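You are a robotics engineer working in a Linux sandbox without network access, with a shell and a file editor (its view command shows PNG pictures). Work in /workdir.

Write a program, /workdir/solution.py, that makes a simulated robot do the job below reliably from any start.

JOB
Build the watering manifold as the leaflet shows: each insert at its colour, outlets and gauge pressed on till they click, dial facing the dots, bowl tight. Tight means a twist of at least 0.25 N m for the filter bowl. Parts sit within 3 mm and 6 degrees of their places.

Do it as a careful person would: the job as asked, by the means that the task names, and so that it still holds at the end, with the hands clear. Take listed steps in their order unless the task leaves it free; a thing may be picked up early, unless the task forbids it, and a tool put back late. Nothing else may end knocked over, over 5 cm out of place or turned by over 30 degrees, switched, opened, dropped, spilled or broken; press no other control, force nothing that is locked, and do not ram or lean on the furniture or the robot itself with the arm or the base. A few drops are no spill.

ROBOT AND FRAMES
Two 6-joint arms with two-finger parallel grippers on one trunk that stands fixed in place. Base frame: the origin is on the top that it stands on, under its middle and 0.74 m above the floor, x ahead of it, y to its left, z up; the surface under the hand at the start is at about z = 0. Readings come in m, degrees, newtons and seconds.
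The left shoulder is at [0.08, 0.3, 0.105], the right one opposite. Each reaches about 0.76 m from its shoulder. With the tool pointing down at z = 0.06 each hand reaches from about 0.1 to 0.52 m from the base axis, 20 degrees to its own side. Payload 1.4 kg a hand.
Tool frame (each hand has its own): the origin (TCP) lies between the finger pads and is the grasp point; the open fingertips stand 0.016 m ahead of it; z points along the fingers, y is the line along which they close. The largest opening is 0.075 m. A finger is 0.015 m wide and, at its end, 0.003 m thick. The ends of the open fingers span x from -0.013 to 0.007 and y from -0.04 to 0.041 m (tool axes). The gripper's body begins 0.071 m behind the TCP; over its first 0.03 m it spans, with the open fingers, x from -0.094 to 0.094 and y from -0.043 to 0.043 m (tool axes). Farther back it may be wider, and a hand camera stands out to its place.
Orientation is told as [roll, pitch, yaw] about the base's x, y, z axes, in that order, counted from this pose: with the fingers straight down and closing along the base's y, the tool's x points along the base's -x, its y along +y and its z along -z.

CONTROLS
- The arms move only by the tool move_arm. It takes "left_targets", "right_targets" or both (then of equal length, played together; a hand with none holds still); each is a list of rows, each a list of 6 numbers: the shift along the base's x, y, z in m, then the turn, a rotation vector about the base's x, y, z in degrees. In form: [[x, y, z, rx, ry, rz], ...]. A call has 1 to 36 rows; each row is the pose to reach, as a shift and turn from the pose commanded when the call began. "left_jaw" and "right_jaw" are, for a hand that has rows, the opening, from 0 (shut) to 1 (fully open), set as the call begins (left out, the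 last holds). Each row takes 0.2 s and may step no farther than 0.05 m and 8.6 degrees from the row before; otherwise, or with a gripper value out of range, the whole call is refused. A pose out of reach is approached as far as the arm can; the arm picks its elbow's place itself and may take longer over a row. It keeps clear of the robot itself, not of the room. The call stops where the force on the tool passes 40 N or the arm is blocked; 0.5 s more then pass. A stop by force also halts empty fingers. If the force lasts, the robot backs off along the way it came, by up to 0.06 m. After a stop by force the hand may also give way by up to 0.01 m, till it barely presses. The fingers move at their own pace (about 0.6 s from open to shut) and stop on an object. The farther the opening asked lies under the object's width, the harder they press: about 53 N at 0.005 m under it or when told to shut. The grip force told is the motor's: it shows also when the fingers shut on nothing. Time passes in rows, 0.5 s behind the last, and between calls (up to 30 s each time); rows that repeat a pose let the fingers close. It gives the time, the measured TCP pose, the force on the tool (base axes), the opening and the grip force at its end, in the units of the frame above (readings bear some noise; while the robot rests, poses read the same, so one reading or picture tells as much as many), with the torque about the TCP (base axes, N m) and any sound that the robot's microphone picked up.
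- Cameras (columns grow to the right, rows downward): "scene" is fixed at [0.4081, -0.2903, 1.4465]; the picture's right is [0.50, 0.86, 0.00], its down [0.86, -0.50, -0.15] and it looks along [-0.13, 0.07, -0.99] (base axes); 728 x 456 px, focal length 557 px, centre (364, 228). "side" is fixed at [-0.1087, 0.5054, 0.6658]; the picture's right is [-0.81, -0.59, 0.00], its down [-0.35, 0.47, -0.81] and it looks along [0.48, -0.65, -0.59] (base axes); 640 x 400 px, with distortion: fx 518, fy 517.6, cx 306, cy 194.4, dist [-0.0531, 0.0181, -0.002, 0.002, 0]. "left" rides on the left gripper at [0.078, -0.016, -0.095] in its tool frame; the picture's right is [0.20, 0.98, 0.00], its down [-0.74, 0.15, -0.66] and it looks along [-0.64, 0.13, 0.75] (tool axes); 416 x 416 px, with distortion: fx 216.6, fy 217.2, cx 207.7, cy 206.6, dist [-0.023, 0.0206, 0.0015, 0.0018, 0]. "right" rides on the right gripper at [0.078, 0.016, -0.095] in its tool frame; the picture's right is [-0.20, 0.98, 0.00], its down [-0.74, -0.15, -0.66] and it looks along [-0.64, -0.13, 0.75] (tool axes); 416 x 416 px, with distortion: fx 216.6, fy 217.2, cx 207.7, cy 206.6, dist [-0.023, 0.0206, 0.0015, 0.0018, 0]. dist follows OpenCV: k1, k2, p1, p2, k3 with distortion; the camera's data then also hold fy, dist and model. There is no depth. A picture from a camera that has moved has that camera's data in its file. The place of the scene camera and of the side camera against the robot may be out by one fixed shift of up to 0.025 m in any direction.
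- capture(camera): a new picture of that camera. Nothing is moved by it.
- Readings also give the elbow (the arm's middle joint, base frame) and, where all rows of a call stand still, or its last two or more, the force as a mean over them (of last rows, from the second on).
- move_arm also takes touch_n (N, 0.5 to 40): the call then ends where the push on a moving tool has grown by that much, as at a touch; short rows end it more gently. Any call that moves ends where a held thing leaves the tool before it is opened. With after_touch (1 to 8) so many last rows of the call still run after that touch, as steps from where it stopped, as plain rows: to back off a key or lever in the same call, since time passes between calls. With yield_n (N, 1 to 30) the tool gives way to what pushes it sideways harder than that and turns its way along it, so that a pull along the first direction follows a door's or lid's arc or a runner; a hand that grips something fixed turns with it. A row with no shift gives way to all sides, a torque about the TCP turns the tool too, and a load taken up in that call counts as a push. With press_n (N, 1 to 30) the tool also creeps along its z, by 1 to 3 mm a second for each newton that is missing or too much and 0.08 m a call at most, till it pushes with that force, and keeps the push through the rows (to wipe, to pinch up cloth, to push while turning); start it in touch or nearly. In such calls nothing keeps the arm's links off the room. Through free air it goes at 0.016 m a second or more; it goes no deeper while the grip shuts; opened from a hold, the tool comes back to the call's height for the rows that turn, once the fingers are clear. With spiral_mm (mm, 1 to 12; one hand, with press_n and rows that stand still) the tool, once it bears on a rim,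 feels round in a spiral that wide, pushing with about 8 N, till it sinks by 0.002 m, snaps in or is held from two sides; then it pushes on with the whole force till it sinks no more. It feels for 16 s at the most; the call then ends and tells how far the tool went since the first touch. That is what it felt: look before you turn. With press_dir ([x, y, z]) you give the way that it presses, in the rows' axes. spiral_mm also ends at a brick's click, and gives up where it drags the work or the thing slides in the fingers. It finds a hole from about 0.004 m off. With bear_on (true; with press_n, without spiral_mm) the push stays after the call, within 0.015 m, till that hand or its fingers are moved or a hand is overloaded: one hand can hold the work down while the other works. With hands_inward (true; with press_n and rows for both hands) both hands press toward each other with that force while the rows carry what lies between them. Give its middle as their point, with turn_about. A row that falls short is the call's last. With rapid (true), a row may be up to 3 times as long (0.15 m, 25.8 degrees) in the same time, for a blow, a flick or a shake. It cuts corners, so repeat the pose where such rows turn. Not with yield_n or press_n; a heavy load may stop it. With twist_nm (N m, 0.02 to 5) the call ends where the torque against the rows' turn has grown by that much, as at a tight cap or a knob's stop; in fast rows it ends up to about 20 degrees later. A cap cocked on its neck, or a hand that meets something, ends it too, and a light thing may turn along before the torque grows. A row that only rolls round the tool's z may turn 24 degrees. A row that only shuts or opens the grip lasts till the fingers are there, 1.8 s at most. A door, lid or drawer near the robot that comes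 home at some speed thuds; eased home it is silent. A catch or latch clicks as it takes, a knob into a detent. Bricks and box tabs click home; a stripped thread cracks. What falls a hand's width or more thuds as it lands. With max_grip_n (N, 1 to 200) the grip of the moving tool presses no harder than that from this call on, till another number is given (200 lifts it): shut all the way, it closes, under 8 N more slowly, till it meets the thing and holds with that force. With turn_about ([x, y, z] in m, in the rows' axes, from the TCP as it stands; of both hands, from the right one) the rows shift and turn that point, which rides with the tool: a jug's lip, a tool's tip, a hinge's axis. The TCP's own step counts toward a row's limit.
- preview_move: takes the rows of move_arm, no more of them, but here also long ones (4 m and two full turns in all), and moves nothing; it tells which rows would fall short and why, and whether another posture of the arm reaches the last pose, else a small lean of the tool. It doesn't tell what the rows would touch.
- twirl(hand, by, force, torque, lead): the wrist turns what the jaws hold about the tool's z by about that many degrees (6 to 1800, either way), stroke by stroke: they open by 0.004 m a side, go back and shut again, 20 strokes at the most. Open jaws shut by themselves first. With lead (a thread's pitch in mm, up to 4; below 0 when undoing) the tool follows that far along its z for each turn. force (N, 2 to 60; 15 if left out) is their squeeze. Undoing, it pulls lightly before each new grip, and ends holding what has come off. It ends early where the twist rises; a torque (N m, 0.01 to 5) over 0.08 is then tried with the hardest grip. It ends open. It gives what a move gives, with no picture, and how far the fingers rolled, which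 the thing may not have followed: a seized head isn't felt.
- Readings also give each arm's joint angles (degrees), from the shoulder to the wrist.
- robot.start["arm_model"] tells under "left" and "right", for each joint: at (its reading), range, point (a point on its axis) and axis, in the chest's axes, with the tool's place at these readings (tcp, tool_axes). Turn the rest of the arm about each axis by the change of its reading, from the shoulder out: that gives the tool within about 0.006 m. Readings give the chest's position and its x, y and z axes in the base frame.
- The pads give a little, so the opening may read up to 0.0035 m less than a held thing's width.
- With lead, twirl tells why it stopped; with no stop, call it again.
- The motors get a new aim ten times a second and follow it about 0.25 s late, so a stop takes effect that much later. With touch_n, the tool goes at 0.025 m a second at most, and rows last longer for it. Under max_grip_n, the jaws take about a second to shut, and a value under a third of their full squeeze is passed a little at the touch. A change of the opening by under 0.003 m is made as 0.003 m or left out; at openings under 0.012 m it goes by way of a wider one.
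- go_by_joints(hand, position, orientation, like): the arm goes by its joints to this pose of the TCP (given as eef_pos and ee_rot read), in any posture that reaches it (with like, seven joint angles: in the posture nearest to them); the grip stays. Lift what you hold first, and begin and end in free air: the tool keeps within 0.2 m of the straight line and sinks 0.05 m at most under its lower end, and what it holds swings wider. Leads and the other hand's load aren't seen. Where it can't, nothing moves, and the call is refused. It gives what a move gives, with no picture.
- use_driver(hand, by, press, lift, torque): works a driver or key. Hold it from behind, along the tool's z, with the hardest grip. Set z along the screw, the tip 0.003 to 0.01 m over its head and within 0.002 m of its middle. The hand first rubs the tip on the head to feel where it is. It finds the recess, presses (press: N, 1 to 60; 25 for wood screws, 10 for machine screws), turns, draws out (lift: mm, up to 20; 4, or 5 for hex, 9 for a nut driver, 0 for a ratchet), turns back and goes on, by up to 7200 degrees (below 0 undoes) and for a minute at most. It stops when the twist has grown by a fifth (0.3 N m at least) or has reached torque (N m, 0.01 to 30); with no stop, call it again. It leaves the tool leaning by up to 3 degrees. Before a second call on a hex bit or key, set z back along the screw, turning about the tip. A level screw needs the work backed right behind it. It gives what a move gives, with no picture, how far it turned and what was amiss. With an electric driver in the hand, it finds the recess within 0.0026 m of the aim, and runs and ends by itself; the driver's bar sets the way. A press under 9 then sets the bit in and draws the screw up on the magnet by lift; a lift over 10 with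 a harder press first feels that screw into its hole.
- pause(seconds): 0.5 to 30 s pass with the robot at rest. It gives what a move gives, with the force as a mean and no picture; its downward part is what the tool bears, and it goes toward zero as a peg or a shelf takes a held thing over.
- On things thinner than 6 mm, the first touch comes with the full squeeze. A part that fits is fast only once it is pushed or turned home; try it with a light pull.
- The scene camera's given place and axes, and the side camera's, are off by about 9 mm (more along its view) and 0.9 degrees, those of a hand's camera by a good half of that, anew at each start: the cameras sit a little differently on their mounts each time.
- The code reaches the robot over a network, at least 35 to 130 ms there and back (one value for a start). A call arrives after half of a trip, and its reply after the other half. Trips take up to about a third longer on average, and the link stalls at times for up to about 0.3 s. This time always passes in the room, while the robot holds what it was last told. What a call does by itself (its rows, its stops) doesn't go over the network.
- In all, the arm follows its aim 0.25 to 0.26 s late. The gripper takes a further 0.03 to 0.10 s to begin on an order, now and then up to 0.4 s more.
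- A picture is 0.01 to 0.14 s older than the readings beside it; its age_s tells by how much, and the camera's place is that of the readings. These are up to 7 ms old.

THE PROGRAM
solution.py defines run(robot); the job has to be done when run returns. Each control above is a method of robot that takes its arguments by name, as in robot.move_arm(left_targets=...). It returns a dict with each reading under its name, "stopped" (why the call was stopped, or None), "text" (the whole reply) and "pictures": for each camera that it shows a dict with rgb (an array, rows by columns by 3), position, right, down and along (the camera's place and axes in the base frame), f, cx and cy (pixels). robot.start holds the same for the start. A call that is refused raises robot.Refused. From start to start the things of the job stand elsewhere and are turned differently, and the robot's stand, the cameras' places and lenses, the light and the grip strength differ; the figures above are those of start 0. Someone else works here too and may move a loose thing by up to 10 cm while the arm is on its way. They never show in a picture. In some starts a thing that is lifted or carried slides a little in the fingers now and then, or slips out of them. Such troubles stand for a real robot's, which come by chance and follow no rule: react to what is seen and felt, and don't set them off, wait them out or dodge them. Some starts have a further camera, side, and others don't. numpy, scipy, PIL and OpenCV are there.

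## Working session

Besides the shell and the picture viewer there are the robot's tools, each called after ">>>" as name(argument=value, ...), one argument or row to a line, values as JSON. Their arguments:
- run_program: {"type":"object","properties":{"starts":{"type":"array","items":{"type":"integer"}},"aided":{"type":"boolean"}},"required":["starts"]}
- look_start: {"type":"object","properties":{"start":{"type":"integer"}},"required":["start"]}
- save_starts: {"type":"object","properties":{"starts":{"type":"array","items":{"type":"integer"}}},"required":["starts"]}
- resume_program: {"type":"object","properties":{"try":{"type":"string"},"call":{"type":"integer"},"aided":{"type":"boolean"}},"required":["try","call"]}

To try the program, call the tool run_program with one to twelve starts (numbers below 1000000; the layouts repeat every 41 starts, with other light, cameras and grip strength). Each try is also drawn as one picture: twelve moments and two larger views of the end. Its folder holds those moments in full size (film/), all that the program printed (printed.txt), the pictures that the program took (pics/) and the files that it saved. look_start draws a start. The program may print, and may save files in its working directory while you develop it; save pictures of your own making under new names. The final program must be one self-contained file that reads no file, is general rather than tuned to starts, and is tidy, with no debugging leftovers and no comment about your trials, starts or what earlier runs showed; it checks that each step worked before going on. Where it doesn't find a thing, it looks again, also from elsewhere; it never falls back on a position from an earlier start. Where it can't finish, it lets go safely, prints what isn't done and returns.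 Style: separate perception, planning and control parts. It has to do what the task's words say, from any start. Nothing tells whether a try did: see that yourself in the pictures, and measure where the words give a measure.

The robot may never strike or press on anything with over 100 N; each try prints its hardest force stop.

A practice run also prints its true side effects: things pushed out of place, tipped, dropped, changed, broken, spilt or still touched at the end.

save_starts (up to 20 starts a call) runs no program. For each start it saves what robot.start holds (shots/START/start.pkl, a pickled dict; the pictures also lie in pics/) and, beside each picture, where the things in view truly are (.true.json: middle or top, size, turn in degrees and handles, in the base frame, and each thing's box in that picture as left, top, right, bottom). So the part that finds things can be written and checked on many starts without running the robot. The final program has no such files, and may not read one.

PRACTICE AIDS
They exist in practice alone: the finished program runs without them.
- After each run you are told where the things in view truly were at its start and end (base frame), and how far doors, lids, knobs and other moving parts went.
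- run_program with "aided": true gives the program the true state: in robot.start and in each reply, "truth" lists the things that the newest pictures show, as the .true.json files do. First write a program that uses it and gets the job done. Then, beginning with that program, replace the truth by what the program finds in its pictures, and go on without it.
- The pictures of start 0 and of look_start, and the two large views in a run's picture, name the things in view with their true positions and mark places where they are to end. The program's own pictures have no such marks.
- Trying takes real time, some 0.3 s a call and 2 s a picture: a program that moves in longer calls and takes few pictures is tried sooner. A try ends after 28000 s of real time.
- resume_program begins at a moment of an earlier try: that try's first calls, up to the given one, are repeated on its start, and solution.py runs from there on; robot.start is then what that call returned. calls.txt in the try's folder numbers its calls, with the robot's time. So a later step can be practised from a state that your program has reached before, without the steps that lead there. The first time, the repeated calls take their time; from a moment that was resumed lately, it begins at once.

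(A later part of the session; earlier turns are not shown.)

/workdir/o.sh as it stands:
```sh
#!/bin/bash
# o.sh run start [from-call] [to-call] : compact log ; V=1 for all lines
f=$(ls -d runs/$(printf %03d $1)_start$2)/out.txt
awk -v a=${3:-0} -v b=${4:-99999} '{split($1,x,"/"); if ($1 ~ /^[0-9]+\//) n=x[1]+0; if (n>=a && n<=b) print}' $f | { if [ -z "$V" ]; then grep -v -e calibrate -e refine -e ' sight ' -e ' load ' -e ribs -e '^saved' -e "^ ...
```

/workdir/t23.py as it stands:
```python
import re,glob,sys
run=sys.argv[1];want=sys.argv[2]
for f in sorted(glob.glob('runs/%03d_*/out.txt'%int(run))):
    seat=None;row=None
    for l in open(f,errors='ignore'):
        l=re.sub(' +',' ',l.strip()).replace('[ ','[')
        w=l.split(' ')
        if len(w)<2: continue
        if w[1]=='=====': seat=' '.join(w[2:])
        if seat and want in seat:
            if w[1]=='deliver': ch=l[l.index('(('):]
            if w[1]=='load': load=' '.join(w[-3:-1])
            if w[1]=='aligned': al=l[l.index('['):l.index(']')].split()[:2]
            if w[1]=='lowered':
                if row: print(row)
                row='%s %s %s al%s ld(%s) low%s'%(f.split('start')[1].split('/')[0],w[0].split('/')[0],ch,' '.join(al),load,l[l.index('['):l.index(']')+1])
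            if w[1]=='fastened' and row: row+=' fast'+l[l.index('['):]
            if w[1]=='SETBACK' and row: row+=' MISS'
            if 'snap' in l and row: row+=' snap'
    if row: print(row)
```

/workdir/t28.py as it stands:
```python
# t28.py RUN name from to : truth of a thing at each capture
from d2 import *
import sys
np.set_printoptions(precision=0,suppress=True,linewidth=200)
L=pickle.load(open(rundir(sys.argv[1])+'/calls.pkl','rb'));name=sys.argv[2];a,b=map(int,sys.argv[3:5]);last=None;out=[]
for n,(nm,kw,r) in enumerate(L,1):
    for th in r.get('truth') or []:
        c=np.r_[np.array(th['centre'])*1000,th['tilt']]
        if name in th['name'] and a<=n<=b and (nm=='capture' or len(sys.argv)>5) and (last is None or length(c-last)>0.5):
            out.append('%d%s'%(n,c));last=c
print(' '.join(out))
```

```bash
cd /workdir && sh o.sh 41 437 690 1266 | grep -v "dial\|cross\|agreement\|turn \|push" | cut -c1-200 | head -90
```

```text
701/944s pregrasp [-0.5 1.3 -1 -0.8 0.1 1.1] 150 0.765
708/950s reached [0 0.] [0.6 -0.4 0.8 -0.1 -0.2 0.] [1.1 -0.4 0.8]
709/951s gripped 48.4
712/954s deliver 8.69 ((l 39 0) (r -12 0))
 # 713 move_arm {'stopped': 'stopped in row 4 (left hand): the held thing left the tool; the commanded pose is now the measured one'}
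filter bowl: the left arm was stopped in row 4 (left hand): the held thing left the tool; the commanded pose is now the measured one
713/957s SETBACK the left arm was stopped in row 4 (left hand): the held thing left the tool; the commanded pose is now the measured one 
727/984s fetch [502.7 -130.3 25.3] 90 7.04 ((r -58 0) (r -12 0)) [43.1 0 37.6] 62
731/996s pregrasp [0.7 -2.1 -1.1 -0.5 -0.1 -0.2] 159 0.898
738/1002s reached [0 0.] [-0.8 0.5 0.5 0 0.1 0.3] [-2.7 -1.9 0.3]
739/1003s gripped 47.6
742/1006s deliver 6.05 ((r -59 0) (r -12 0))
752/1019s set down [2.5 -4.6 -0.2 -1.8 -0.5 0.6] [-0.1 -0.6 2.1]
754/1022s fetch [310 -640 38.5] 8.54e-07 2.46 ((r -12 0)) [9.8 0 60.9] 62
758/1027s pregrasp [0.4 -6 -0.4 -0.6 -0.2 1.5] 148 0.876
762/1031s reached [0 0.] [-0.1 0.5 -0.7 0 0 0.4] [-1.9 3.4 -1.1]
763/1032s gripped 48.1
766/1035s deliver 2.46 ((r -12 0))
798/1066s lowered [0.2 1 8.1] [3.1 1.5 6.2]
801/1068s fastened [0.1 0.3 8.3]
881/1200s verify filter bowl [-0.1 -0.1 -0.8 0.4 0.2 -1.7] 139 0.863 ((screen [342 -155 77.] 0 -20) (ring [343 -155 45.] 0 -175) (bowl [342 -155 87.] 0 89))
881/1200s ===== gauge
884/1209s fetch [402.8 -269.6 11.3] 85.4 20.3 ((r 90 90) (r -58 0) (r -24 0)) [-28.9 34.5 19.] 57
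889/1219s pregrasp [0.1 -0.4 -0.5 3.5 0.5 2.7] 101 0.685
894/1224s reached [0 0.] [0.1 -0.2 1.1 -0.1 -0.2 0.4] [0.6 0 1.]
895/1225s gripped 42.3
898/1228s deliver 17.3 ((r 95 90) (r -58 0) (r -24 0))
908/1243s set down [0.3 -1.3 0.1 -0.3 -0.2 0.6] [1.3 -1 3.9]
910/1245s fetch [170 -480 9.8] 90 13.2 ((r -58 0) (r -24 0)) [37.2 0 33.8] 57
914/1255s pregrasp [1.1 -0.9 -1 0.2 -0.4 -1.4] 101 0.682
918/1258s reached [0 0.] [0 0.8 0.2 -0.3 -0.2 0.4] [0 1.9 1.3]
919/1260s gripped 43.2
922/1262s deliver 13.3 ((r -63 0) (r -24 0))
941/1285s feel 1.5 [-0.4 2.2 12.7] [-0.2 -1.9 4.2]
943/1289s feel 2.5 [-2.1 2.9 13.1] [1.3 -3.2 4.7]
945/1292s feel 3.5 [-3.6 3 12.8] [0.5 -2.2 4.4]
947/1296s lowered [-4.8 2.2 12.8] [0.6 -2.6 3.7]
950/1298s fastened [-4.9 1.9 12.8]
gauge: it doesn't go in
950/1298s SETBACK it doesn't go in 
954/1301s deliver 13 ((r -59 0) (r -24 0))
973/1320s feel 1.5 [-3.9 5.3 8.9] [1.1 -0.9 1.1]
975/1324s lowered [-4.9 5 6.8] [0.8 1.2 1.2]
978/1325s fastened [-5.4 4.4 5.6]
980/1328s fetch [335.3 -216.9 78.3] 0 4.71 ((r -24 0)) [17.3 0 51.1] 33
984/1336s pregrasp [1.5 -1.8 0.5 0 0 1.8] 19 0.125
gauge: it isn't where it was seen
984/1336s SETBACK it isn't where it was seen 
990/1342s verify gauge [0.2 0.2 9.2 -0.1 -0.1 122.3] 15 0.107 ()
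993/1348s verify gauge [-0.2 0.1 4.8 0 0 -176.] 12 0.0938 ()
gauge: it isn't where it was seen
1005/1376s SETBACK it isn't where it was seen 
1018/1403s fetch [481.2 -193.6 18.4] 84.8 20.1 ((r 70 90) (r -58 0) (r 0 0)) [-26.2 -34.5 22.4] 57
1022/1415s pregrasp [-0.2 -3.3 -0.9 0.2 6.9 -4.3] 84.7 0.727
gauge: the hand has no room as the part lies now
1022/1415s SETBACK the hand has no room as the part lies now 
gauge: the hand can't get at it
1023/1416s SETBACK the hand can't get at it 
gauge: the hand can't get at it
1027/1432s SETBACK the hand can't get at it 
gauge: the hand can't get at it
1031/1451s SETBACK the hand can't get at it 
gauge: the hand can't get at it
1035/1468s SETBACK the hand can't get at it 
1044/1491s ===== gauge
1058/1524s fetch [481.5 -193.9 10.2] 89.9 18.4 ((r 90 90) (r -58 0) (r 0 0)) [-27.9 -34.5 12.5] 57
1062/1534s pregrasp [-0.9 -0.8 0.6 0.4 -0.1 -0.4] 48.1 0.333
1066/1538s reached [0 0.] [-0.8 -0.3 1 0 -0.1 0.3] [0.8 0.9 1.6]
1067/1540s gripped 44.9
1070/1542s deliver 17.2 ((r 90 90) (r -58 0) (r 0 0))
1079/1558s set down [-0.5 -1.6 -0.3 -0.6 -0.2 1.1] [0.1 -1.1 3.3]
1081/1560s fetch [150 -700 10.2] 90 13.2 ((r -58 0) (r 0 0)) [37.2 0 33.8] 57
1085/1571s pregrasp [-3.4 4.5 -1.1 -0.9 0.2 13.9] 137 0.759
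1088/1574s reached [0 0.] [-0.3 0.3 -0.4 0.2 0.2 0.3] [0.7 0.6 2.3]
1089/1575s gripped 42.9
1092/1578s deliver 13.1 ((r -60 0) (r 0 0))
1111/1599s feel 1.5 [1 -2 12.2] [-4.2 -5.1 6.6]
1113/1603s feel 2.5 [-0.4 -2.1 12.] [-4 -5.2 7.6]
1115/1606s feel 3.5 [0.4 -1.3 12.] [-4.4 -6.1 8.2]
1117/1610s lowered [0 -0.7 11.8] [-6.3 -5.2 9.9]
1120/1612s fastened [0.3 -0.3 13.2]
gauge: it doesn't go in
1120/1612s SETBACK it doesn't go in 
1124/1615s deliver 13.3 ((r -61 0) (r 0 0))
1142/1632s feel 1.5 [-3.9 1.2 12.9] [-2.1 -3.4 7.2]
1144/1636s feel 2.5 [-4 1.3 12.8] [-2.5 -2.4 6.8]
1146/1640s feel 3.5 [-3.6 1.5 12.8] [-2.4 -4.5 6.6]
1148/1643s lowered [-3.6 1.6 12.6] [-4.5 -5.5 9.2]
1151/1645s fastened [1.5 0 13.5]
gauge: it doesn't go in
```

```bash
cd /workdir && sh o.sh 41 437 1151 1266 | grep -v "dial\|cross\|agreement\|turn  \|push" | cut -c1-200 | head -40; ./py t28.py 041:437 gauge 880 1266;  ./py t23.py 041 gauge | cut -c1-200; ./py t23.py 040 gauge | cut -c1-200
```

```text
1151/1645s fastened [1.5 0 13.5]
gauge: it doesn't go in
1151/1645s SETBACK it doesn't go in 
1155/1648s deliver 13.4 ((r -62 0) (r 0 0))
1174/1667s feel 1.5 [-1.3 0.1 12.5] [-3 -3 7.3]
1176/1670s feel 2.5 [-2.2 0 12.3] [-3.5 -5.3 8.2]
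1178/1674s feel 3.5 [-1.9 0.2 12.2] [-4.3 -5.5 8.7]
1180/1678s lowered [-1.6 0.5 12.2] [-4.9 -4.3 7.2]
1183/1679s fastened [-0.3 0.8 12.7]
gauge: it doesn't go in
1183/1679s SETBACK it doesn't go in 
1187/1683s deliver 17.4 ((r -62 90) (r -58 0) (r 0 0))
1197/1701s set down [-0.4 5.5 -0.4 -0.4 -0.4 -0.4] [0.1 -2.9 1.]
1199/1703s fetch [170 -480 10.2] 90 13 ((r -58 0) (r 0 0)) [37.2 0 33.8] 57
1203/1710s pregrasp [0.5 4.6 -0.7 0.2 -0.2 -1.7] 123 0.728
1208/1715s reached [0 0.] [-0.2 0.2 0.3 -0.6 0.1 -0.4] [-0.5 1.7 1.1]
1209/1716s gripped 43.2
1212/1718s deliver 13.3 ((r -62 0) (r 0 0))
1232/1742s lowered [-0.3 -1.4 1.9] [-5.1 -4.4 8.7]
1235/1744s fastened [1.7 -1.3 2.7]
1237/1746s fetch [335.1 -217.3 78.3] 0 4.17 ((r 0 0)) [-1 0 55.] 33
1241/1754s pregrasp [0.4 -1 -2.3 0.7 -0.3 2.6] 38.4 0.499
1247/1758s reached [0 0.] [0.3 0.7 0 0 -0.4 -0.2] [-0.2 -0.2 -0.2]
1248/1759s gripped 19.4
1250/1760s turn in -63.5 [0.4 0.3 1.9] [-0.3 0.6 -0.7]
1253/1764s turn in -0.224 [1.6 0.6 1.] [2 0.1 1.8]
 # 1256 move_arm {'heard': 'snap'}
1264/1778s verify gauge [-0.2 0 1.6 -0.1 0 0.8] 101 0.771 ((gauge [342 -220 79.] 0 -90))
The manifold is built.
END 1266 1782.0 274.693703833
881[ 411. -273.   10.   90.] 898[ 411. -273.   30.   90.] 902[ 176. -482.   32.   88.] 914[ 178. -486.   10.   90.] 922[ 178. -486.   33.   90.] 926[ 340. -227.   94.    5.] 929[ 341. -226.   95.    3.] 935[ 342. -227.   93.    3.] 950[ 345. -220.   92.    6.] 954[ 344. -219.  173.    6.] 958[ 338. -223.   94.    1.] 961[ 336. -225.   93.   11.] 968[ 341. -221.   93.   10.] 978[ 348. -212.   83.   11.] 984[ 487. -198.   17.   78.] 1070[ 488. -196.   38.   75.] 1073[ 153. -703.   39.   75.] 1085[ 154. -698.   10.   90.] 1092[ 152. -696.   30.   90.] 1098[ 340. -219.   93.    3.] 1101[ 338. -221.   95.    3.] 1108[ 341.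 -221.   93.    3.] 1120[ 343. -220.   90.    3.] 1124[ 342. -218.  169.    3.] 1127[ 341. -217.   95.    2.] 1130[ 338. -224.   95.    1.] 1136[ 339. -223.   92.    1.] 1151[ 344. -219.   90.    2.] 1155[ 341. -217.  171.    2.] 1159[ 340. -218.   93.    2.] 1163[ 339. -221.   95.    2.] 1170[ 341. -221.   93.    1.] 1183[ 343. -220.   90.    1.] 1187[ 340. -217.  168.    2.] 1191[ 176. -479.   32.   88.] 1203[ 176. -480.   10.   90.] 1212[ 176. -480.   32.   90.] 1215[ 341. -222.   96.    4.] 1223[ 339. -221.   92.    3.] 1235[ 342. -221.   80.    2.] 1241[ 342. -220.   80.    0.] 1253[ 342. -220.   80.    1.] 1261[ 342. -220.   79.    0.]
432 857 ((r -63 0) (r -24 0)) al[-0.2 -0.1 ld(36.2 0.668) low[-1.3 0.7 2.9] fast[-0.3 1.1 2.7] snap
433 958 ((r -61 0)) al[-0.8 -0.2 ld(118 0.403) low[1.2 -0.9 3.4] snap
434 853 ((r 0 0)) al[-0. 0. ld(114 0.651) low[-0.9 0.2 1.4] snap
435 925 ((r -62 0) (r -24 0)) al[-0.4 -1. ld(35.1 0.682) low[-2.2 0.7 2.3] fast[-0.3 1. 3.7] snap
436 862 ((r -24 0)) al[-0.4 0.1 ld(65 0.537) low[1.2 -1.2 13.4] fast[2.3 -0.2 13.8] MISS
436 891 ((r -25 0)) al[0.2 0.2 ld(58 0.483) low[-1.8 -0.4 1.8] snap
437 947 ((r -63 0) (r -24 0)) al[0.9 -0.2 ld(35 0.764) low[-4.8 2.2 12.8] fast[-4.9 1.9 12.8] MISS
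437 975 ((r -59 0) (r -24 0)) al[0.1 0.2 ld(69.2 0.573) low[-4.9 5. 6.8] fast[-5.4 4.4 5.6] MISS MISS MISS MISS MISS MISS MISS
437 1117 ((r -60 0) (r 0 0)) al[0.2 -0.2 ld(164 0.566) low[-0. -0.7 11.8] fast[0.3 -0.3 13.2] MISS
437 1148 ((r -61 0) (r 0 0)) al[-0.4 0.6 ld(137 0.479) low[-3.6 1.6 12.6] fast[1.5 0. 13.5] MISS
437 1180 ((r -62 0) (r 0 0)) al[-0.5 -0.2 ld(134 0.462) low[-1.6 0.5 12.2] fast[-0.3 0.8 12.7] MISS
437 1232 ((r -62 0) (r 0 0)) al[-0.2 0.7 ld(158 0.549) low[-0.3 -1.4 1.9] fast[1.7 -1.3 2.7] snap
438 933 ((r -63 0) (r -24 0)) al[-0.2 -0. ld(37.6 0.653) low[-2. 1.3 2.3] fast[4.4 0.6 3.6] snap
439 853 ((r -2 0)) al[-0.2 0.6 ld(138 0.78) low[-0.5 0.3 1.7] snap
440 1029 ((r -59 0) (r -24 0)) al[-1.1 0.1 ld(43.8 0.691) low[-0.4 -1.6 2.3] fast[1.1 -0.1 5.5]
440 1071 ((r -24 0)) al[-0. 0.3 ld(80 0.63) low[-0.5 0.2 1.2] snap
441 811 ((r -60 0) (r -24 0)) al[-0.1 0.5 ld(61.1 0.664) low[-1.1 0.4 1.9] fast[-0.7 0.7 2.3] snap
442 885 ((r -61 0) (r -24 0)) al[-0.1 -0.2 ld(34.2 0.588) low[-3.8 -0.5 1.5] fast[2.7 -0.6 3.2] snap
443 860 ((r -58 0) (r -24 0)) al[-0.1 0.4 ld(38.2 0.612) low[-4. 1.3 0.5] fast[3. 0.4 2.8]
443 899 ((r -25 0)) al[0.6 0.2 ld(64 0.492) low[-0.4 0.3 11.2] fast[1. 0.6 11.1] MISS
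443 924 ((r -29 0)) al[-0.1 0.4 ld(78 0.542) low[-0.8 -0.2 1.4] snap
414 923 ((r -65 0) (r -24 0)) al[-0.4 -0.2 ld(43.4 0.759) low[-0.7 0.8 3.2] fast[1.8 0.7 3.6] snap
416 886 ((r -61 0) (r -24 0)) al[0.9 0.1 ld(49.4 0.605) low[-2.5 0.4 10.8] fast[-2.9 1.4 12.1] MISS
416 915 ((r -57 0) (r 0 0)) al[0.8 0.2 ld(52.3 0.643) low[-3.2 -0.4 1.9] fast[-3.8 2.9 4.5] MISS
416 971 ((r -58 0) (r -24 0)) al[1.1 0.6 ld(35.3 0.709) low[-3.5 -0.1 2.1] fast[-3.3 0.2 2.8] snap
422 938 ((r -62 0) (r -24 0)) al[-0.6 -0.1 ld(39.6 0.627) low[0. 1.1 3.2] fast[3.2 1. 3.9] snap
423 952 ((r -58 0)) al[0.1 -0.3 ld(117 0.45) low[1.1 1.8 2. ] snap
424 1187 ((l -62 0) (r -12 0)) al[-0. -0.1 ld(64.4 0.79) low[-0.5 -1.5 2.4] fast[-0.7 0.1 2.9] snap
425 891 ((r -61 0) (r -24 0)) al[0.1 -0.5 ld(36.4 0.647) low[-0.2 0.4 3.2] fast[1. 0.5 3.5] snap
426 947 ((r -62 0) (r -24 0)) al[-0.1 -0.2 ld(47.6 0.791) low[-0.8 1.8 2.2] fast[-2.3 2.3 2.6] snap
427 900 ((r -60 0) (r -24 0)) al[-0.2 0.3 ld(41.7 0.697) low[-1.3 0.4 2.5] fast[0.6 -0.1 3.1]
427 940 ((r -24 0)) al[0.1 -0.4 ld(63 0.508) low[-1. -1.1 13.2] fast[0.5 -0.5 13.1] MISS
427 970 ((r -24 0)) al[-0.2 -0.2 ld(61 0.469) low[-0.6 -0.5 2. ] snap
428 821 ((r -62 0) (r -24 0)) al[-0. -0.5 ld(38.5 0.62) low[-2.5 0.1 1.6] fast[-0.6 0.2 2.8] snap
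429 854 ((r -62 0) (r -24 0)) al[0.1 0.4 ld(47.2 0.75) low[-1.8 0.9 1.6] fast[-1.2 1.2 5.2] snap
430 938 ((r 0 0) (r -24 0)) al[-1.1 -0.4 ld(126 0.681) low[-2.6 -1.1 11.1] fast[-1.4 -1.1 12.4] MISS
430 969 ((r 0 0) (r -24 0)) al[-1.1 -0.1 ld(130 0.707) low[-0. 0.9 -0.5] fast[-0.4 0.9 -0.3] snap
431 927 ((r -11 0) (r -24 0)) al[0.4 -0.2 ld(62 0.639) low[0.3 -2.5 13.7] fast[0.7 -1.8 14. ] MISS
431 955 ((r -13 0) (r -24 0)) al[0.1 -0.3 ld(69 0.704) low[-0.8 -1.9 13.8] fast[-1.2 -0.8 14.2] MISS
431 984 ((r -12 0) (r -24 0)) al[0.5 0.4 ld(68 0.701) low[-2.4 -0.4 13.9] fast[-1.2 -0. 14.2] MISS
431 1045 ((r -34 0) (r 0 0)) al[-0.3 -0.9 ld(60 0.536) low[-3.4 5.9 13.6] fast[-4.1 6.7 14.2] MISS
431 1076 ((r -36 0) (r 0 0)) al[0. -0.2 ld(64.1 0.567) low[1.5 -0.5 12.3] fast[0.9 -0.3 12.8] MISS
431 1108 ((r -34 0) (r 0 0)) al[0.8 -0.5 ld(52.2 0.473) low[0.8 -0.2 2.6] fast[0. -1.6 3.7] snap
431 1184 ((r -27 0) (r 0 0)) al[-0.2 -0.1 ld(52.7 0.49) low[1.1 -3.1 7.1] fast[1.7 -4. 8.9] MISS
431 1208 ((r -23 0) (r 0 0)) al[-1.4 -1.5 ld(48.4 0.46) low[2. -5.3 7.3] fast[2.4 -5.9 8.3] MISS
431 1234 ((r -23 0) (r 0 0)) al[-0.9 -0.9 ld(52.4 0.494) low[0.6 -3.7 7.4] fast[2.2 -5.8 8.9] MISS
431 1287 ((r -34 0) (r 0 0)) al[-0.4 -0.3 ld(71 0.634) low[-0. -1.2 3.2] fast[0.6 -0.9 3.9] snap
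```

```bash
cd /workdir && cat src/d_planning.py
```

```text
# ======================================================================================
# Planning
# ======================================================================================

# ----- The room that the robot takes. -----

def lattice(low, high, spacing):
    """Points on the faces of a box."""
    lines = [np.linspace(a, b, int(np.ceil((b - a) / spacing)) + 1) for a, b in zip(low, high)]
    points = np.array(list(itertools.product(*lines)))
    return points[(np.isclose(points, low) | np.isclose(points, high)).any(1)]


@functools.lru_cache(maxsize=None)
def hand_points(side, narrowest, widest):
    """Points of the hand in the tool frame, for a range of openings, and a margin for each."""
    points = []
    for z in (16, 13, 9, 4, -2, -9, -17, -26, -38, -51, -64):
        back = max(-7 - (FINGER_TIP - z) * 88 / 67, -95)
        outer = widest / 2 + np.interp(-z, -FINGER_Z, FINGER_THICK)
        for x in np.linspace(back, 7, int((7 - back) / (4.5 + (FINGER_TIP - z) / 8)) + 2):
            points += [(x, sign * y, z) for sign in (-1, 1) for y in {narrowest / 2, widest / 2, outer}]
    aside = 16 if side == "right" else -16
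    camera = [(x, aside + y, z) for x, z in ((86, -86), (101, -108), (90, -125), (62, -102), (35, -115))
              for y in (-18, 0, 18)]
    points = np.vstack([points, lattice((-92, -45, -130), (4, 45, -71), 20), camera])
    return points, 1 + 6 * np.minimum((FINGER_TIP - points[:, 2]) / 90, 1)


def limb_points(links):
    """Centres of balls of LIMB_RADIUS that hold the elbow, the forearm, the wrist and the motor that juts from it."""
    elbow, crank = links[2][:3, 3], place(links[2], (-60, 0, 60))
    wrist = place(links[3], [(0, 0, 74), (-40, 0, 74), (-80, 0, 62), (-80, 0, 86)])
    underside = place(links[1], [(50, 0, 264), (45, 0, 200)])
    return np.vstack([elbow, np.linspace(crank, links[3][:3, 3], 4), wrist, place(links[5], (0, 0, 30)), underside])


LIMB_RADIUS = 42.0


def to_segment(points, start, end):
    line = end - start
    return length(points - start - np.outer(np.clip((points - start) @ line / (line @ line), 0, 1), line))


def fixed_solids(board):
    """The walls, the arms' feet and the mast between them."""
    solids = [Solid(shift(*point), np.array([radius, radius, 45.0]), True)
              for point, radius in zip(MAST, (55, 40, 40, 40, 40, 40, 40, 90, 90))]
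    solids += [Solid(board @ shift(*(WORK_AREA[1] + 130) * side), np.array([*(2000 - 1900 * side), 2000.0]))
               for side in np.eye(2)]
    for x, y, _ in ARM_BASE.values():
        solids += [Solid(shift(x, y, 10), np.array([42.0, 105, 12])),
                   Solid(shift(x, y, 80), np.array([90.0, 90, 80]), True)]
    return solids


def arm_solids(side, joints):
    links = link_poses(side, joints)
    balls = np.vstack([np.linspace(links[1][:3, 3], links[2][:3, 3], 4), limb_points(links)])
    return [Solid(shift(*ball), np.full(3, LIMB_RADIUS + 12), True) for ball in balls] + [
        Solid(links[-1] @ shift(-44, 0, -57), np.array([62.0, 70, 83])),
        Solid(links[-1] @ shift(60, 0, -105), np.array([55.0, 45, 35]))]


def clearances(arm, room, joints, hand):
    """Height of the hand over the bench, and the gaps of hand and arm to the room and to itself."""
    links = arm.calibration.foot @ link_poses(arm.side, joints + arm.calibration.error(joints))
    local, margins = hand
    points, limbs = place(links[-1], local), limb_points(links)
    own = min(to_segment(points, links[1][:3, 3], links[2][:3, 3]).min(), to_segment(points, *limbs[[1, 4]]).min())
    gaps = np.r_[room.gaps(points, margins), room.gaps(limbs, LIMB_RADIUS), own - LIMB_RADIUS]
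    return min((points[:, 2] - margins).min(), limbs[:, 2].min() - LIMB_RADIUS), gaps


def least_gap(arm, room, tool, hand):
    """The room that the arm has with its tool at this pose; far below zero if it doesn't reach there."""
    joints = arm.joints_for(tool)
    return clearances(arm, room, joints, hand)[1].min() if joint_margin(joints) > -1 else -np.inf


def backed(tool, way):
    """The pose so many mm up from this one, in the plane of the pads, so that the fingers pass by a part."""
    return shift(*way * unit(UP - tool[2, 1] * tool[:3, 1])) @ tool


# ----- Routes through free air. -----

def raised(arm, joints, hand, height):
    """Joints that hold the hand's lowest point at the height, straight up if the arm can."""
    tool = arm.calibration.tool(joints)
    if place(tool, hand[0])[:, 2].min() >= height:
        return joints
    outward = unit((tool[:3, 3] - ARM_BASE[arm.side]) * (1, 1, 0))
    ways = itertools.product(range(0, 61, 5), range(-75, 151, 25))
    for tilt, back in sorted(ways, key=lambda way: way[0] + abs(way[1]) / 2):
        pose = nudged(tool, np.r_[-back * outward, tilt * np.cross(outward, UP)])
        option = arm.joints_for(shift(z=height - place(pose, hand[0])[:, 2].min()) @ pose)
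        if joint_margin(option) > 1:
            return option
    return joints


def is_free(arm, room, path, hand, wanted):
    """Whether the path keeps the wanted gap, or near its ends the gap that it has there."""
    steps = [path[0]]
    for start, end in zip(path, path[1:]):
        count = int(np.abs((end - start) * (1, 1, 1, 0.6, 0.5, 0.3)).max() / 2.5) + 1
        steps += list(np.linspace(start, end, count + 1)[1:])
    run = np.r_[0, np.cumsum(np.abs(np.diff(steps, axis=0)).max(1))]

    def least(joints):
        height, gaps = clearances(arm, room, joints, hand)
        return min(height, gaps.min())

    needed = np.minimum(wanted, np.minimum(least(steps[0]) + run / 2, least(steps[-1]) + (run[-1] - run) / 2) - 3)
    order = np.random.default_rng(0).permutation(len(steps))
    return all(least(steps[k]) >= needed[k] for k in order)


def plan_route(arm, room, goal, hand, cruise=95.0):
    """Joint waypoints from where the arm is to the goal: up, across and down. None if there is none."""
    start, random = arm.joints, np.random.default_rng(0)
    for wanted in (18, 8):
        for height in cruise + np.array([0, 35, 70, 120, 180]):
            first, last = raised(arm, start, hand, height), raised(arm, goal, hand, height)
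            path = [start, first, raised(arm, (first + last) / 2, hand, height), last, goal]
            if is_free(arm, room, path, hand, wanted):
                return path[1:]
        for scatter in np.linspace(5, 40, 120):
            first, last = (raised(arm, end, hand, random.uniform(0, cruise + 60)) for end in (start, goal))
            middle = np.clip((first + last) / 2 + random.normal(size=6) * scatter, JOINT_LOW + 3, JOINT_HIGH - 3)
            path = [start, first, raised(arm, middle, hand, cruise), last, goal]
            if is_free(arm, room, path, hand, wanted):
                return path[1:]
    return None


# ----- Places to look from and to wait at. -----

def stretch(joints):
    """A cost for an elbow that is nearly straight, where the arm sways and is hard to steer."""
    return np.maximum(48 - joints[..., 2], 0) / 8


OPEN_SPOTS = ((0.03, -0.36, 1), (0.03, -0.65, 1), (-0.5, -0.4, 1), (0.5, -0.4, 1))     # of a hand's picture, best first


def aimed(arm, point, tools, distances, spot=OPEN_SPOTS[0]):
    """Joints that put the point at a spot of the picture, and the lines of sight."""
    mount = arm.calibration.mount
    sights = tools[:, :3, :3] @ mount[:3, :3] @ unit(np.array(spot))
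    tools[:, :3, 3] = point - sights * distances[:, None] - tools[:, :3, :3] @ mount[:3, 3]
    return arm.joints_for(tools), sights


def viewpoints(arm, room, point, hand, distances=(170, 210, 260, 330), slant=0.0, avoid=None, axis=None):
    """Joint angles that show the point at about the slant from above, the handiest first.

    They keep away from the eye that is to be avoided, and look along the axis if one is given.
    """
    radial = heading(point - ARM_BASE[arm.side])
    options = np.array(list(itertools.product(distances, range(-105, 106, 15), range(-65, 36, 10), (-25, 0, 25))))
    tools = np.array([hand_pose(point, radial + yaw, pitch) @ turn(0, roll) for _, yaw, pitch, roll in options])
    for spot in OPEN_SPOTS:
        joints, sights = aimed(arm, point, tools, options[:, 0], spot)
        cost = (options[:, 0] / 50 + np.abs(np.arccos(-sights[:, 2]) / RAD - slant) / 12
                + length((joints - arm.joints) / 120) + np.abs(options[:, 3]) / 50 + stretch(joints))
        if avoid is not None:
            cost += 6 * np.exp(-length(sights - unit(point - avoid)) ** 2 / 0.25)
        if axis is not None:
            cost += 25 * np.maximum(0.6 - np.abs(sights @ axis), 0)
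        reachable = np.flatnonzero(joint_margin(joints) > 3)
        for k in reachable[np.argsort(cost[reachable])]:
            height, gaps = clearances(arm, room, joints[k], hand)
            ray = point - np.outer(np.arange(55, options[k, 0], 8), sights[k])
            if height > 45 and gaps.min() > 20 and room.gaps(ray).min() > 6:
                yield joints[k]


def calibration_views(arm, room, board, hand, seed, count=9):
    """Postures that show the board and differ much from one another, in the order of a short tour."""
    random = np.random.default_rng(seed)
    points = place(board, random.uniform((-240, -10, 30), (80, -10, 30), (4000, 3)))
    tools = np.array([hand_pose(point, heading(point - ARM_BASE[arm.side]) + random.uniform(-100, 100),
                                random.uniform(-55, 35)) @ turn(0, random.uniform(-30, 30)) for point in points])
    distances = np.linspace(170, 420, len(points))
    joints, sights = aimed(arm, points, tools, distances)
    options = []
    for k in np.flatnonzero((joint_margin(joints) > 5) & (stretch(joints) < 1) & (sights[:, 2] < -0.55)):
        if distances[k] > 300 and len(options) > 150:
            break
        height, gaps = clearances(arm, room, joints[k], hand)
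        if height > 85 and gaps.min() > 20:
            options.append(joints[k])
    if not options:
        return []
    options, weights = np.array(options), np.array([1.5, 1, 1, 1, 1.5, 0.6])
    plainest = np.argmin(np.abs(options[:, 4:]).sum(1) + np.abs(options[:, 1:4].sum(1) - 165))
    chosen = [options[plainest]]
    while len(chosen) < count:
        chosen.append(options[np.min([length((options - other) * weights) for other in chosen], axis=0).argmax()])
    tour = [chosen.pop(0)]
    while chosen:
        tour.append(chosen.pop(np.argmin(length(np.array(chosen) - tour[-1]))))
    return tour


def bench_grid(world, spacing, nearest, farthest, border):
    """Points of the work area, less a border, at such a distance from an arm's foot."""
    grid = np.dstack(np.meshgrid(np.arange(10.0, 720, spacing), np.arange(-760.0, 500, spacing), 0)).reshape(-1, 3)
    reach = np.min([length((grid - base)[:, :2]) for base in ARM_BASE.values()], axis=0)
    return grid[(within_work_area(world.board, grid) > border) & (reach > nearest) & (reach < farthest)]


def search_points(world, start):
    """Where to look for a lost part, from the start outward."""
    large = Room([solid for thing in world.things if thing.kind in ("board", "leaflet", "case") for solid in thing.solids])
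    points = [point for point in bench_grid(world, 150, 60, 640, 40) + 15 * UP if large.gaps(point[None]).min() > -20]
    return sorted([start, *points], key=lambda point: length(point - start))


def folded(swing):
    return np.array([swing, -35.0, 105, 80, 0, 0])


# ----- Where the parts go. -----

@dataclass(eq=False)
class Seat:
    """A part's place on the board, told by the height of its foot."""
    kind: str
    name: str
    x: float
    clear: float            # just over its place
    entered: float          # as deep as it goes without force, or as the hand takes it
    home: float
    tilt: float = 90.0      # the most that the hand may be tilted on it
    lead_in: float = 1.5    # how far under the clear height a peg has to be in line
    fast: bool = False      # whether the part in it has been pushed or turned home

    @property
    def caught(self):
        """The height under which a part has found its way in."""
        return min((self.clear + self.entered) / 2, self.entered + 14)

    def pose(self, board, height=None):
        return board @ shift(self.x, 0, self.home if height is None else height)

    def holds(self, board, pose):
        """Whether a part at this pose stands in the seat, though perhaps not all the way down, or turned."""
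        miss = gap(self.pose(board), pose)
        return length(miss[:2]) < 3.5 and miss[2] < self.clear - self.home - 1.5 and lean(pose) < 14

    def has_cocked(self, board, part):
        """Whether the part is a ring that is part of the way down the neck."""
        aside = length((part.middle - self.pose(board)[:3, 3])[:2])
        return part.kind == "ring" and aside < 6 and part.middle[2] < NECK_TOP + 1

    def is_filled(self, board, pose):
        miss = gap(self.pose(board), pose)
        return length(miss[:2]) < 3 and -3 < miss[2] < 2.1 and lean(pose) < 5 and (self.kind != "gauge" or abs(miss[5]) < 4)


def leaflet_steps():
    """The seats that each step of the leaflet fills."""
    ports = list(zip(COLOURS, PORT_X))
    return [[Seat(colour, f"{colour} insert", x, PORT_TOP, 52, 43) for colour, x in ports],
            [Seat("outlet", f"outlet at the {colour} dot", x, 71, 43, 42) for colour, x in ports],
            [Seat("ring", "seal ring", HEAD_X, NECK_TOP, 58, 42)],
            [Seat("screen", "filter screen", HEAD_X, NECK_TOP, 43, 42, lead_in=-0.8)],
            [Seat("bowl", "filter bowl", HEAD_X, 115, 57, BOWL_HOME, tilt=26)],
            [Seat("gauge", "gauge", GAUGE_X, GAUGE_PORT_TOP, 47, 44)]]


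def over_seat(seat, board, hold, mount, spin, height):
    """The tool's pose for a part at this height over its seat.

    A peg comes to its hole along the camera's line of sight, since a picture tells well what
    is in line, but not so well how far off it is.
    """
    tool = seat.pose(board, height) @ turn(2, spin) @ inverse(hold)
    if seat.kind in PEGS:
        sight = tool[:3, :3] @ (hold - mount)[:3, 3]
        slope = sight[:2] / max(-sight[2], length(sight[:2]))
        tool[:2, 3] -= slope * np.clip(height - seat.clear, -seat.lead_in, 4)
    return tool


def stroke_ends(arm, room, hand, tool_at, now):
    """The spins between which the hand can turn freely, to either side of the present one."""
    ends = []
    for step in (6, -6):
        spin = now
        while abs(spin - now) < 260:
            joints = arm.joints_for(tool_at(spin + step))
            if joint_margin(joints) < 3 or clearances(arm, room, joints, hand)[1].min() < 3:
                break
            spin += step
        ends.append(spin)
    return ends


@dataclass(eq=False)
class Station:
    """A way for a part to rest. Any of the poses will do; the hand comes and goes from rise mm above."""
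    poses: np.ndarray
    rise: float = 25.0
    cost: float = 0.0
    seat: Seat = None       # if the part is to be entered there
< truncated lines 313-323 >
...grid])
    keep = (free > 62) & world.seen_bare(grid)
    merit = free - 0.05 * length(grid - world.board[:3, 3]) + 0.3 * np.minimum(within_work_area(world.board, grid), 240)
    grid, merit, spots = grid[keep], merit[keep], []
    while len(grid) and len(spots) < count:
        spots.append(grid[merit.argmax()])
        far = length(grid - spots[-1]) > 105
        grid, merit = grid[far], merit[far]
    return spots


def resting_stations(kind, spots, lying_too):
    """Where a part can be put down in order to take it again in another way."""
    stations = []
    for x, y, _ in spots:
        if kind != "gauge":
            stations.append(Station(spins(kind, flat(x, y, 0)), cost=1.5))
        if lying_too and kind not in ("ring", "screen"):
            stations += [Station(spins(kind, lying(kind, x, y, yaw, 0, flip)), cost=2.0)
                         for yaw in range(0, 360, 30) for flip in range(1 + (kind == "gauge"))]
    return stations


def seat_stations(seat, board):
    """The seat as the end of a part's way and, for the gauge, as a stand in which it faces some other way."""
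    depth = seat.entered if seat.kind == "ring" else seat.home
    pose, rise = seat.pose(board, depth), seat.clear - depth + 8
    stands = [Station(spins(seat.kind, pose @ turn(2, yaw)), rise, 2.0 * (yaw > 0), seat)
              for yaw in range(0, 360 if seat.kind == "gauge" else 1, 20)]
    return stands[0], stands[1:]


# ----- Grasps, and chains of them that bring a part to its place. -----

@dataclass(eq=False)
class Grasp:
    """hold is the part's pose in the tool frame."""
    hold: np.ndarray
    width: float
    opening: float
    cost: float = 0.0

    @property
    def tilt(self):
        """Of the hand against the part's axis; positive if that raises the camera."""
        return np.arctan2(self.hold[0, 2], -self.hold[2, 2]) / RAD

    @property
    def hides_stem(self):
        """Whether the rim of a gauge that is held so stands between the camera and its stem."""
        return abs(self.hold[1, 1]) > 0.7 and self.tilt > -18


SHALLOW, TIP, PAD, HALFWAY, DEEP, DEEPEST = (0, 19), (1, 12.5), (-1, 10), (-1, 4), (-5, 0), (-9, -14)
ACROSS = (-70, -90, -110, 70, 90, 110)
TILTS = (0, -12, -24, -34, -42, -50, -58, 12, 24, 34, 40, 46, 54, *ACROSS, -122, -132, -141, 124)


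def by_the_ends(tall, pad):
    return [(tall, shift(z=tall / 2) @ turn(0, way), pad, (0, 5, 10), 2) for way in (90, -90)]


# For each part: the width that is gripped, where on the part that is, which spot of the pads goes there,
# the hand's tilts, and a cost. The ring is soft, so it is taken by its wall. The costly grips get parts out
# of corners and from afar.
GRIPS = {
    **dict.fromkeys(COLOURS, [(17, shift(z=z), pad, TILTS, cost)
                              for z, pad, cost in ((20, PAD, 0), (21, TIP, 0.1), (24, TIP, 0.2))] + by_the_ends(28, PAD)),
    "outlet": [(30, shift(z=z), pad, TILTS, cost)
               for z, pad, cost in ((26, PAD, 0), (30, PAD, 0.1), (22, DEEP, 0.2), (28, TIP, 0.3))]
              + [(30, shift(z=12), TIP, (-90, -110, -132, -141), 1)] + by_the_ends(54, HALFWAY),
    "ring": [(8.5, shift(0, y, 3), (0, FINGER_TIP), [0], 0) for y in (-23.7, 23.7)],
    "screen": [(24, shift(z=z), PAD, TILTS, cost) for z, cost in ((56, 0), (42, 0.1))],
    "bowl": [(49, shift(z=z), pad, TILTS, cost) for z, pad, cost in ((52, PAD, 0), (50, DEEP, 0.1), (45, DEEPEST, 0.2))]
            + [(49, shift(z=z), TIP, TILTS[13:], 1) for z in (28, 56)],
    "gauge": [(20, flat(0, 0, spin, 45), PAD, TILTS, 0) for spin in (0, 180)]
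             + [(44, flat(0, 0, spin, 45), pad, TILTS, cost) for spin in (90, -90) for pad, cost in ((PAD, 0.3), (TIP, 0.4))]
             + [(44, shift(z=45) @ turn(1, skew) @ turn(2, spin), pad, tilts, cost)
                for skew in (-50, -25, 0, 25, 50) for spin in (90, -90)
                for pad, tilts, cost in ((TIP, ACROSS, 1), (SHALLOW, (-80, -90, -100, 80, 90, 100), 2))]
             + [(14, flat(0, 0, spin, 16), TIP, (90, 110), 1.5) for spin in (90, -90)],
}


@functools.lru_cache(maxsize=None)
def grasps_for(kind):
    grasps = []
    for width, spot, (x, z), tilts, cost in GRIPS[kind]:
        for tilt, (slack, extra) in itertools.product(tilts, ((13, 0), (7, 0.8))):
            tool = spot @ DOWN @ turn(1, tilt) @ shift(-x, 0, -z)
            grasps.append(Grasp(inverse(tool), width, width + slack, cost + extra))
    return grasps


def between_fingers(hold, meant):
    """Where closing fingers put a part that lay a little off the hold that was meant."""
    middle = place(inverse(meant), (0, 0, 10))
    return nudged(meant, gap(meant, hold, middle) * (1, 0, 1, 0, 1, 0), (0, 0, 10))


@dataclass
class Transfer:
    """One pick and one put, each as the pose of the tool, and the cost of the chain that it begins."""
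    arm: object
    grasp: Grasp
    pick: np.ndarray
    put: np.ndarray
    station: Station
    is_last: bool
    cost: float

    def spin(self, board):
        """How the part is turned against the board where it is put."""
        return heading((inverse(board) @ self.put @ self.grasp.hold)[:, 0])


def posture_costs(arm, station, grasps):
    """For each grasp and pose of a station: the tool's pose, the joints and how awkward they are."""
    tools = station.poses[None] @ np.array([inverse(grasp.hold) for grasp in grasps])[:, None]
    joints = arm.joints_for(tools)
    margin = np.minimum(joint_margin(joints), joint_margin(arm.joints_for(shift(z=station.rise) @ tools)))
    cost = 1.5 * np.exp(-margin / 4) + np.abs(joints[..., 5]) / 400 + 3 * np.abs(tools[..., 2, 1]) + stretch(joints)
    if station.seat is not None:
        tilts = np.array([[grasp.tilt] for grasp in grasps])
        cost = cost + np.abs(tilts) / 60 + np.maximum(-tilts - 20, 0) / 25
        if station.seat.kind == "gauge":
            cost = cost + 1.5 * np.array([[grasp.hides_stem] for grasp in grasps])
        cost = np.where(np.abs(tilts) > station.seat.tilt, np.inf, cost)
    possible = (margin > 1.5) & (tools[..., 2, 2] < -0.4) & (np.abs(tools[..., 2, 1]) < 0.5)
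    return tools, joints, np.where(possible, cost, np.inf)


def blindness(arm, room, station, tool):
    """A cost for something that stands between the hand's camera and the station's seat, or its part."""
    eye = (tool @ arm.calibration.mount)[:3, 3] + station.rise * UP
    if station.seat is None:
        return 2.5 * (room.gaps(np.linspace(place(tool, (0, 0, 4)), eye, 15)).min() < 0)
    return 1.0 * (room.gaps(np.linspace(np.r_[station.poses[0][:2, 3], station.seat.clear + 3], eye, 15)).min() < 0)


def overhang(arm, room, joints, hand):
    """A cost for something that is in the way as the hand rises from a posture."""
    return 4.0 * any(clearances(arm, room, raised(arm, joints, hand, height), hand)[1].min() < 0 for height in (60, 110))


def plan_transfer(kind, stations, arms, rooms, give=0.0, held=None, regrasp=False):
    """The first transfer of the best chain from the first station to the last, or None.

    The chain is chosen by the cost of its postures; its clearances are then checked, and it
    is chosen anew until all its links have been checked. The hand may overlap things by give.
    If the part is held already, held is the arm and the grasp that the chain begins with; it
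    may then fall the last few mm onto the bench. With regrasp, that grasp goes to no seat.
    """
    grasps = grasps_for(kind) + ([held[1]] if held else [])
    holds = list(itertools.product(range(len(arms)), range(len(grasps))))
    postures = [[posture_costs(arm, station, grasps) for arm in arms] for station in stations]
    costs = np.array([np.concatenate([cost.min(1) for _, _, cost in row]) for row in postures])
    hold_costs = np.array([2 + arms[a].reluctance + grasps[g].cost for a, g in holds])
    rest_costs = np.array([station.cost for station in stations])
    checked = {}
    if held:
        first = holds.index((arms.index(held[0]), len(grasps) - 1))
        costs[0] = np.inf
        costs[0, first], checked[0, first] = 0, None
        costs[[regrasp and station.seat is not None for station in stations], first] = np.inf

    def check(node, hold):
        a, g = holds[hold]
        tools, joints, cost = (table[g] for table in postures[node][a])
        hand = hand_points(arms[a].side, grasps[g].width, grasps[g].opening)
        lowest = -0.3 - give / 3 if g < len(grasps_for(kind)) else -8
        costs[node, hold], checked[node, hold] = np.inf, None
        for k in np.argsort(cost):
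            if cost[k] >= costs[node, hold] - 0.1:
                break
            height, gaps = clearances(arms[a], rooms[a], joints[k], hand)
            if height > lowest and gaps.min() > -give:
                total = cost[k] + np.exp(-gaps / 4).sum() + max(-height, 0) / 4
                total += blindness(arms[a], rooms[a], stations[node], tools[k])
                total += overhang(arms[a], rooms[a], joints[k], hand)
                if total < costs[node, hold]:
                    costs[node, hold], checked[node, hold] = total, tools[k]

    while True:
        to_go = np.r_[np.full(len(stations) - 1, np.inf), 0]
        for _ in range(4):
            putting = costs + (to_go + rest_costs)[:, None]
            putting[0] = np.inf
            picking = costs + hold_costs + putting.min(0)
            to_go[:-1] = picking.min(1)[:-1]
        if np.isinf(to_go[0]):
            return None
        node, links = 0, []
        while node != len(stations) - 1 and len(links) < 10:
            hold = picking[node].argmin()
            links += [(node, hold), (putting[:, hold].argmin(), hold)]
            node = links[-1][0]
        unchecked = [link for link in links if link not in checked]
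        if not unchecked:
            a, g = holds[links[0][1]]
            transfer = Transfer(arms[a], grasps[g], checked[links[0]], checked[links[1]], stations[links[1][0]],
                                len(links) == 2, to_go[0])
            transfer.chain = [(arms[holds[h][0]].side[0], round(grasps[holds[h][1]].tilt), round(lean(stations[n].poses[0]))) for n, h in links[1::2]]  #DBG
            return transfer
        for link in set(unchecked):
            check(*link)


def room_for(arm, arms, world, without=None):
    """What an arm has to keep clear of, with the other arm where it waits."""
    others = [solid for other in arms if other is not arm for solid in arm_solids(other.side, other.waiting)]
    return Room(fixed_solids(world.board) + others + world.solids(without))


def plan_part(part, seat, arms, world, held=None, regrasp=False):
    """The next transfer on a part's way to its seat: straight there if that is handy, else by way of the bench."""
    rooms = [room_for(arm, arms, world, part) for arm in arms]
    first = Station(spins(part.kind, part.pose))
    last, stands = seat_stations(seat, world.board)
    best = plan_transfer(part.kind, [first, last], arms, rooms, 0, held, regrasp)
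    if best is not None and best.cost < 8:
        return best
    spots = free_spots(world, rooms[0])
    for lying_too, give, enough in ((False, 0, 12), (True, 0, np.inf), (True, 2, np.inf), (True, 4, np.inf)):
        stations = [first, *resting_stations(part.kind, spots, lying_too), *stands, last]
        best = plan_transfer(part.kind, stations, arms, rooms, give, held, regrasp)
        if best is not None and best.cost < enough:
            break
    return best


def plan_put_down(part, arms, world, held):
    """A transfer that lays the held part on a free spot of the bench: at rest, or else as low as it goes. Or None."""
    rooms = [room_for(arm, arms, world, part) for arm in arms]
    spots = free_spots(world, rooms[0])
    tipped = [Thing(part.kind, hand_pose(np.zeros(3), 0, pitch) @ held[1].hold) for pitch in range(-45, 36, 10)]
    tipped.sort(key=lambda thing: thing.middle[2] - thing.points[:, 2].min())
    lowered = [shift(*-thing.middle[:2], -thing.points[:, 2].min()) @ thing.pose for thing in tipped]
    unsteady = [Station(np.array([flat(x, y, yaw) @ pose for yaw in range(0, 360, 30)]))
                for pose in lowered for x, y, _ in spots]
    for station in resting_stations(part.kind, spots, True) + unsteady:
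        transfer = plan_transfer(part.kind, [Station(spins(part.kind, part.pose)), station], arms, rooms, 2, held)
        if transfer is not None:
            return transfer
    return None


def roomier(room, hand, tool, least):
    """A level shift of at least so many mm, and little more, that gives the hand more room."""
    points = place(tool, hand[0])
    steps = np.vstack([circle(least + extra, count=16) for extra in (0, 1, 2)])
    return shift(*min(steps, key=lambda step: np.exp(-room.gaps(points + step, hand[1]) / 2).sum() + 0.1 * length(step)))


def first_free(arm, room, hand, options, least=3.0):
    """The first of the options, each a run of tool poses, that the arm can go through. None if there is none."""
    def is_clear(joints):
        height, gaps = clearances(arm, room, joints, hand)
        return height > 0 and gaps.min() > least

    for tools in options:
        path = arm.joints_for(np.array(tools))
        if joint_margin(path).min() > 2 and stretch(path).max() < 3 and all(map(is_clear, path)):
            return tools
    return None


def plan_turn(arm, room, hand, pivot, angle):
    """Tool poses that turn the hand by the angle about the vertical through the pivot, either way round."""
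    tool, ways = arm.tool, (angle, angle - 360 * np.sign(angle))
    steps = (np.linspace(0, way, int(abs(way) / 6) + 2)[1:] for way in ways)
    options = ([nudged(tool, np.r_[0, 0, 0, step * UP], pivot) for step in way] for way in steps)
    return first_free(arm, room, hand, options, 0)


def plan_rake(arm, room, part):
    """Tool poses that lay the shut fingers, turned on their side, over a far part and draw it in."""
    outward = unit((part.middle - ARM_BASE[arm.side]) * (1, 1, 0))
    tip = np.r_[part.middle[:2], max(part.points[:, 2].max() - 10, 8)]
    options = []
    for beyond, pitch, roll in itertools.product((40, 32, 24, 16, 10), (-56, -62, -68, -48, -40), (90, -90)):
        tool = hand_pose(tip + beyond * outward, heading(outward), pitch) @ turn(2, roll) @ shift(z=-FINGER_TIP)
        options.append([shift(z=30) @ tool, tool, shift(*-(2 * beyond + 15) * outward) @ tool])
    return first_free(arm, room, hand_points(arm.side, 0, 0), options)


def plan_tamp(arm, room, seat, board, ring):
    """Tool poses that bring the fingertips down beside the neck, one of them onto the ring's high side."""
    hand, centre = hand_points(arm.side, TAMP_OPENING, TAMP_OPENING), seat.pose(board)[:3, 3]
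    yaws = [heading(ring.pose[:, 2]) + side + skew for skew in (0, 20, -20, 40, -40, 60, -60) for side in (90, -90)]
    return first_free(arm, room, hand, ([hand_pose(centre + (FINGER_TIP + z) * UP, yaw, pitch) for z in (35, 26, 8)]
                                        for yaw in yaws for pitch in (0, -20)))


TAMP_OPENING = 46
```

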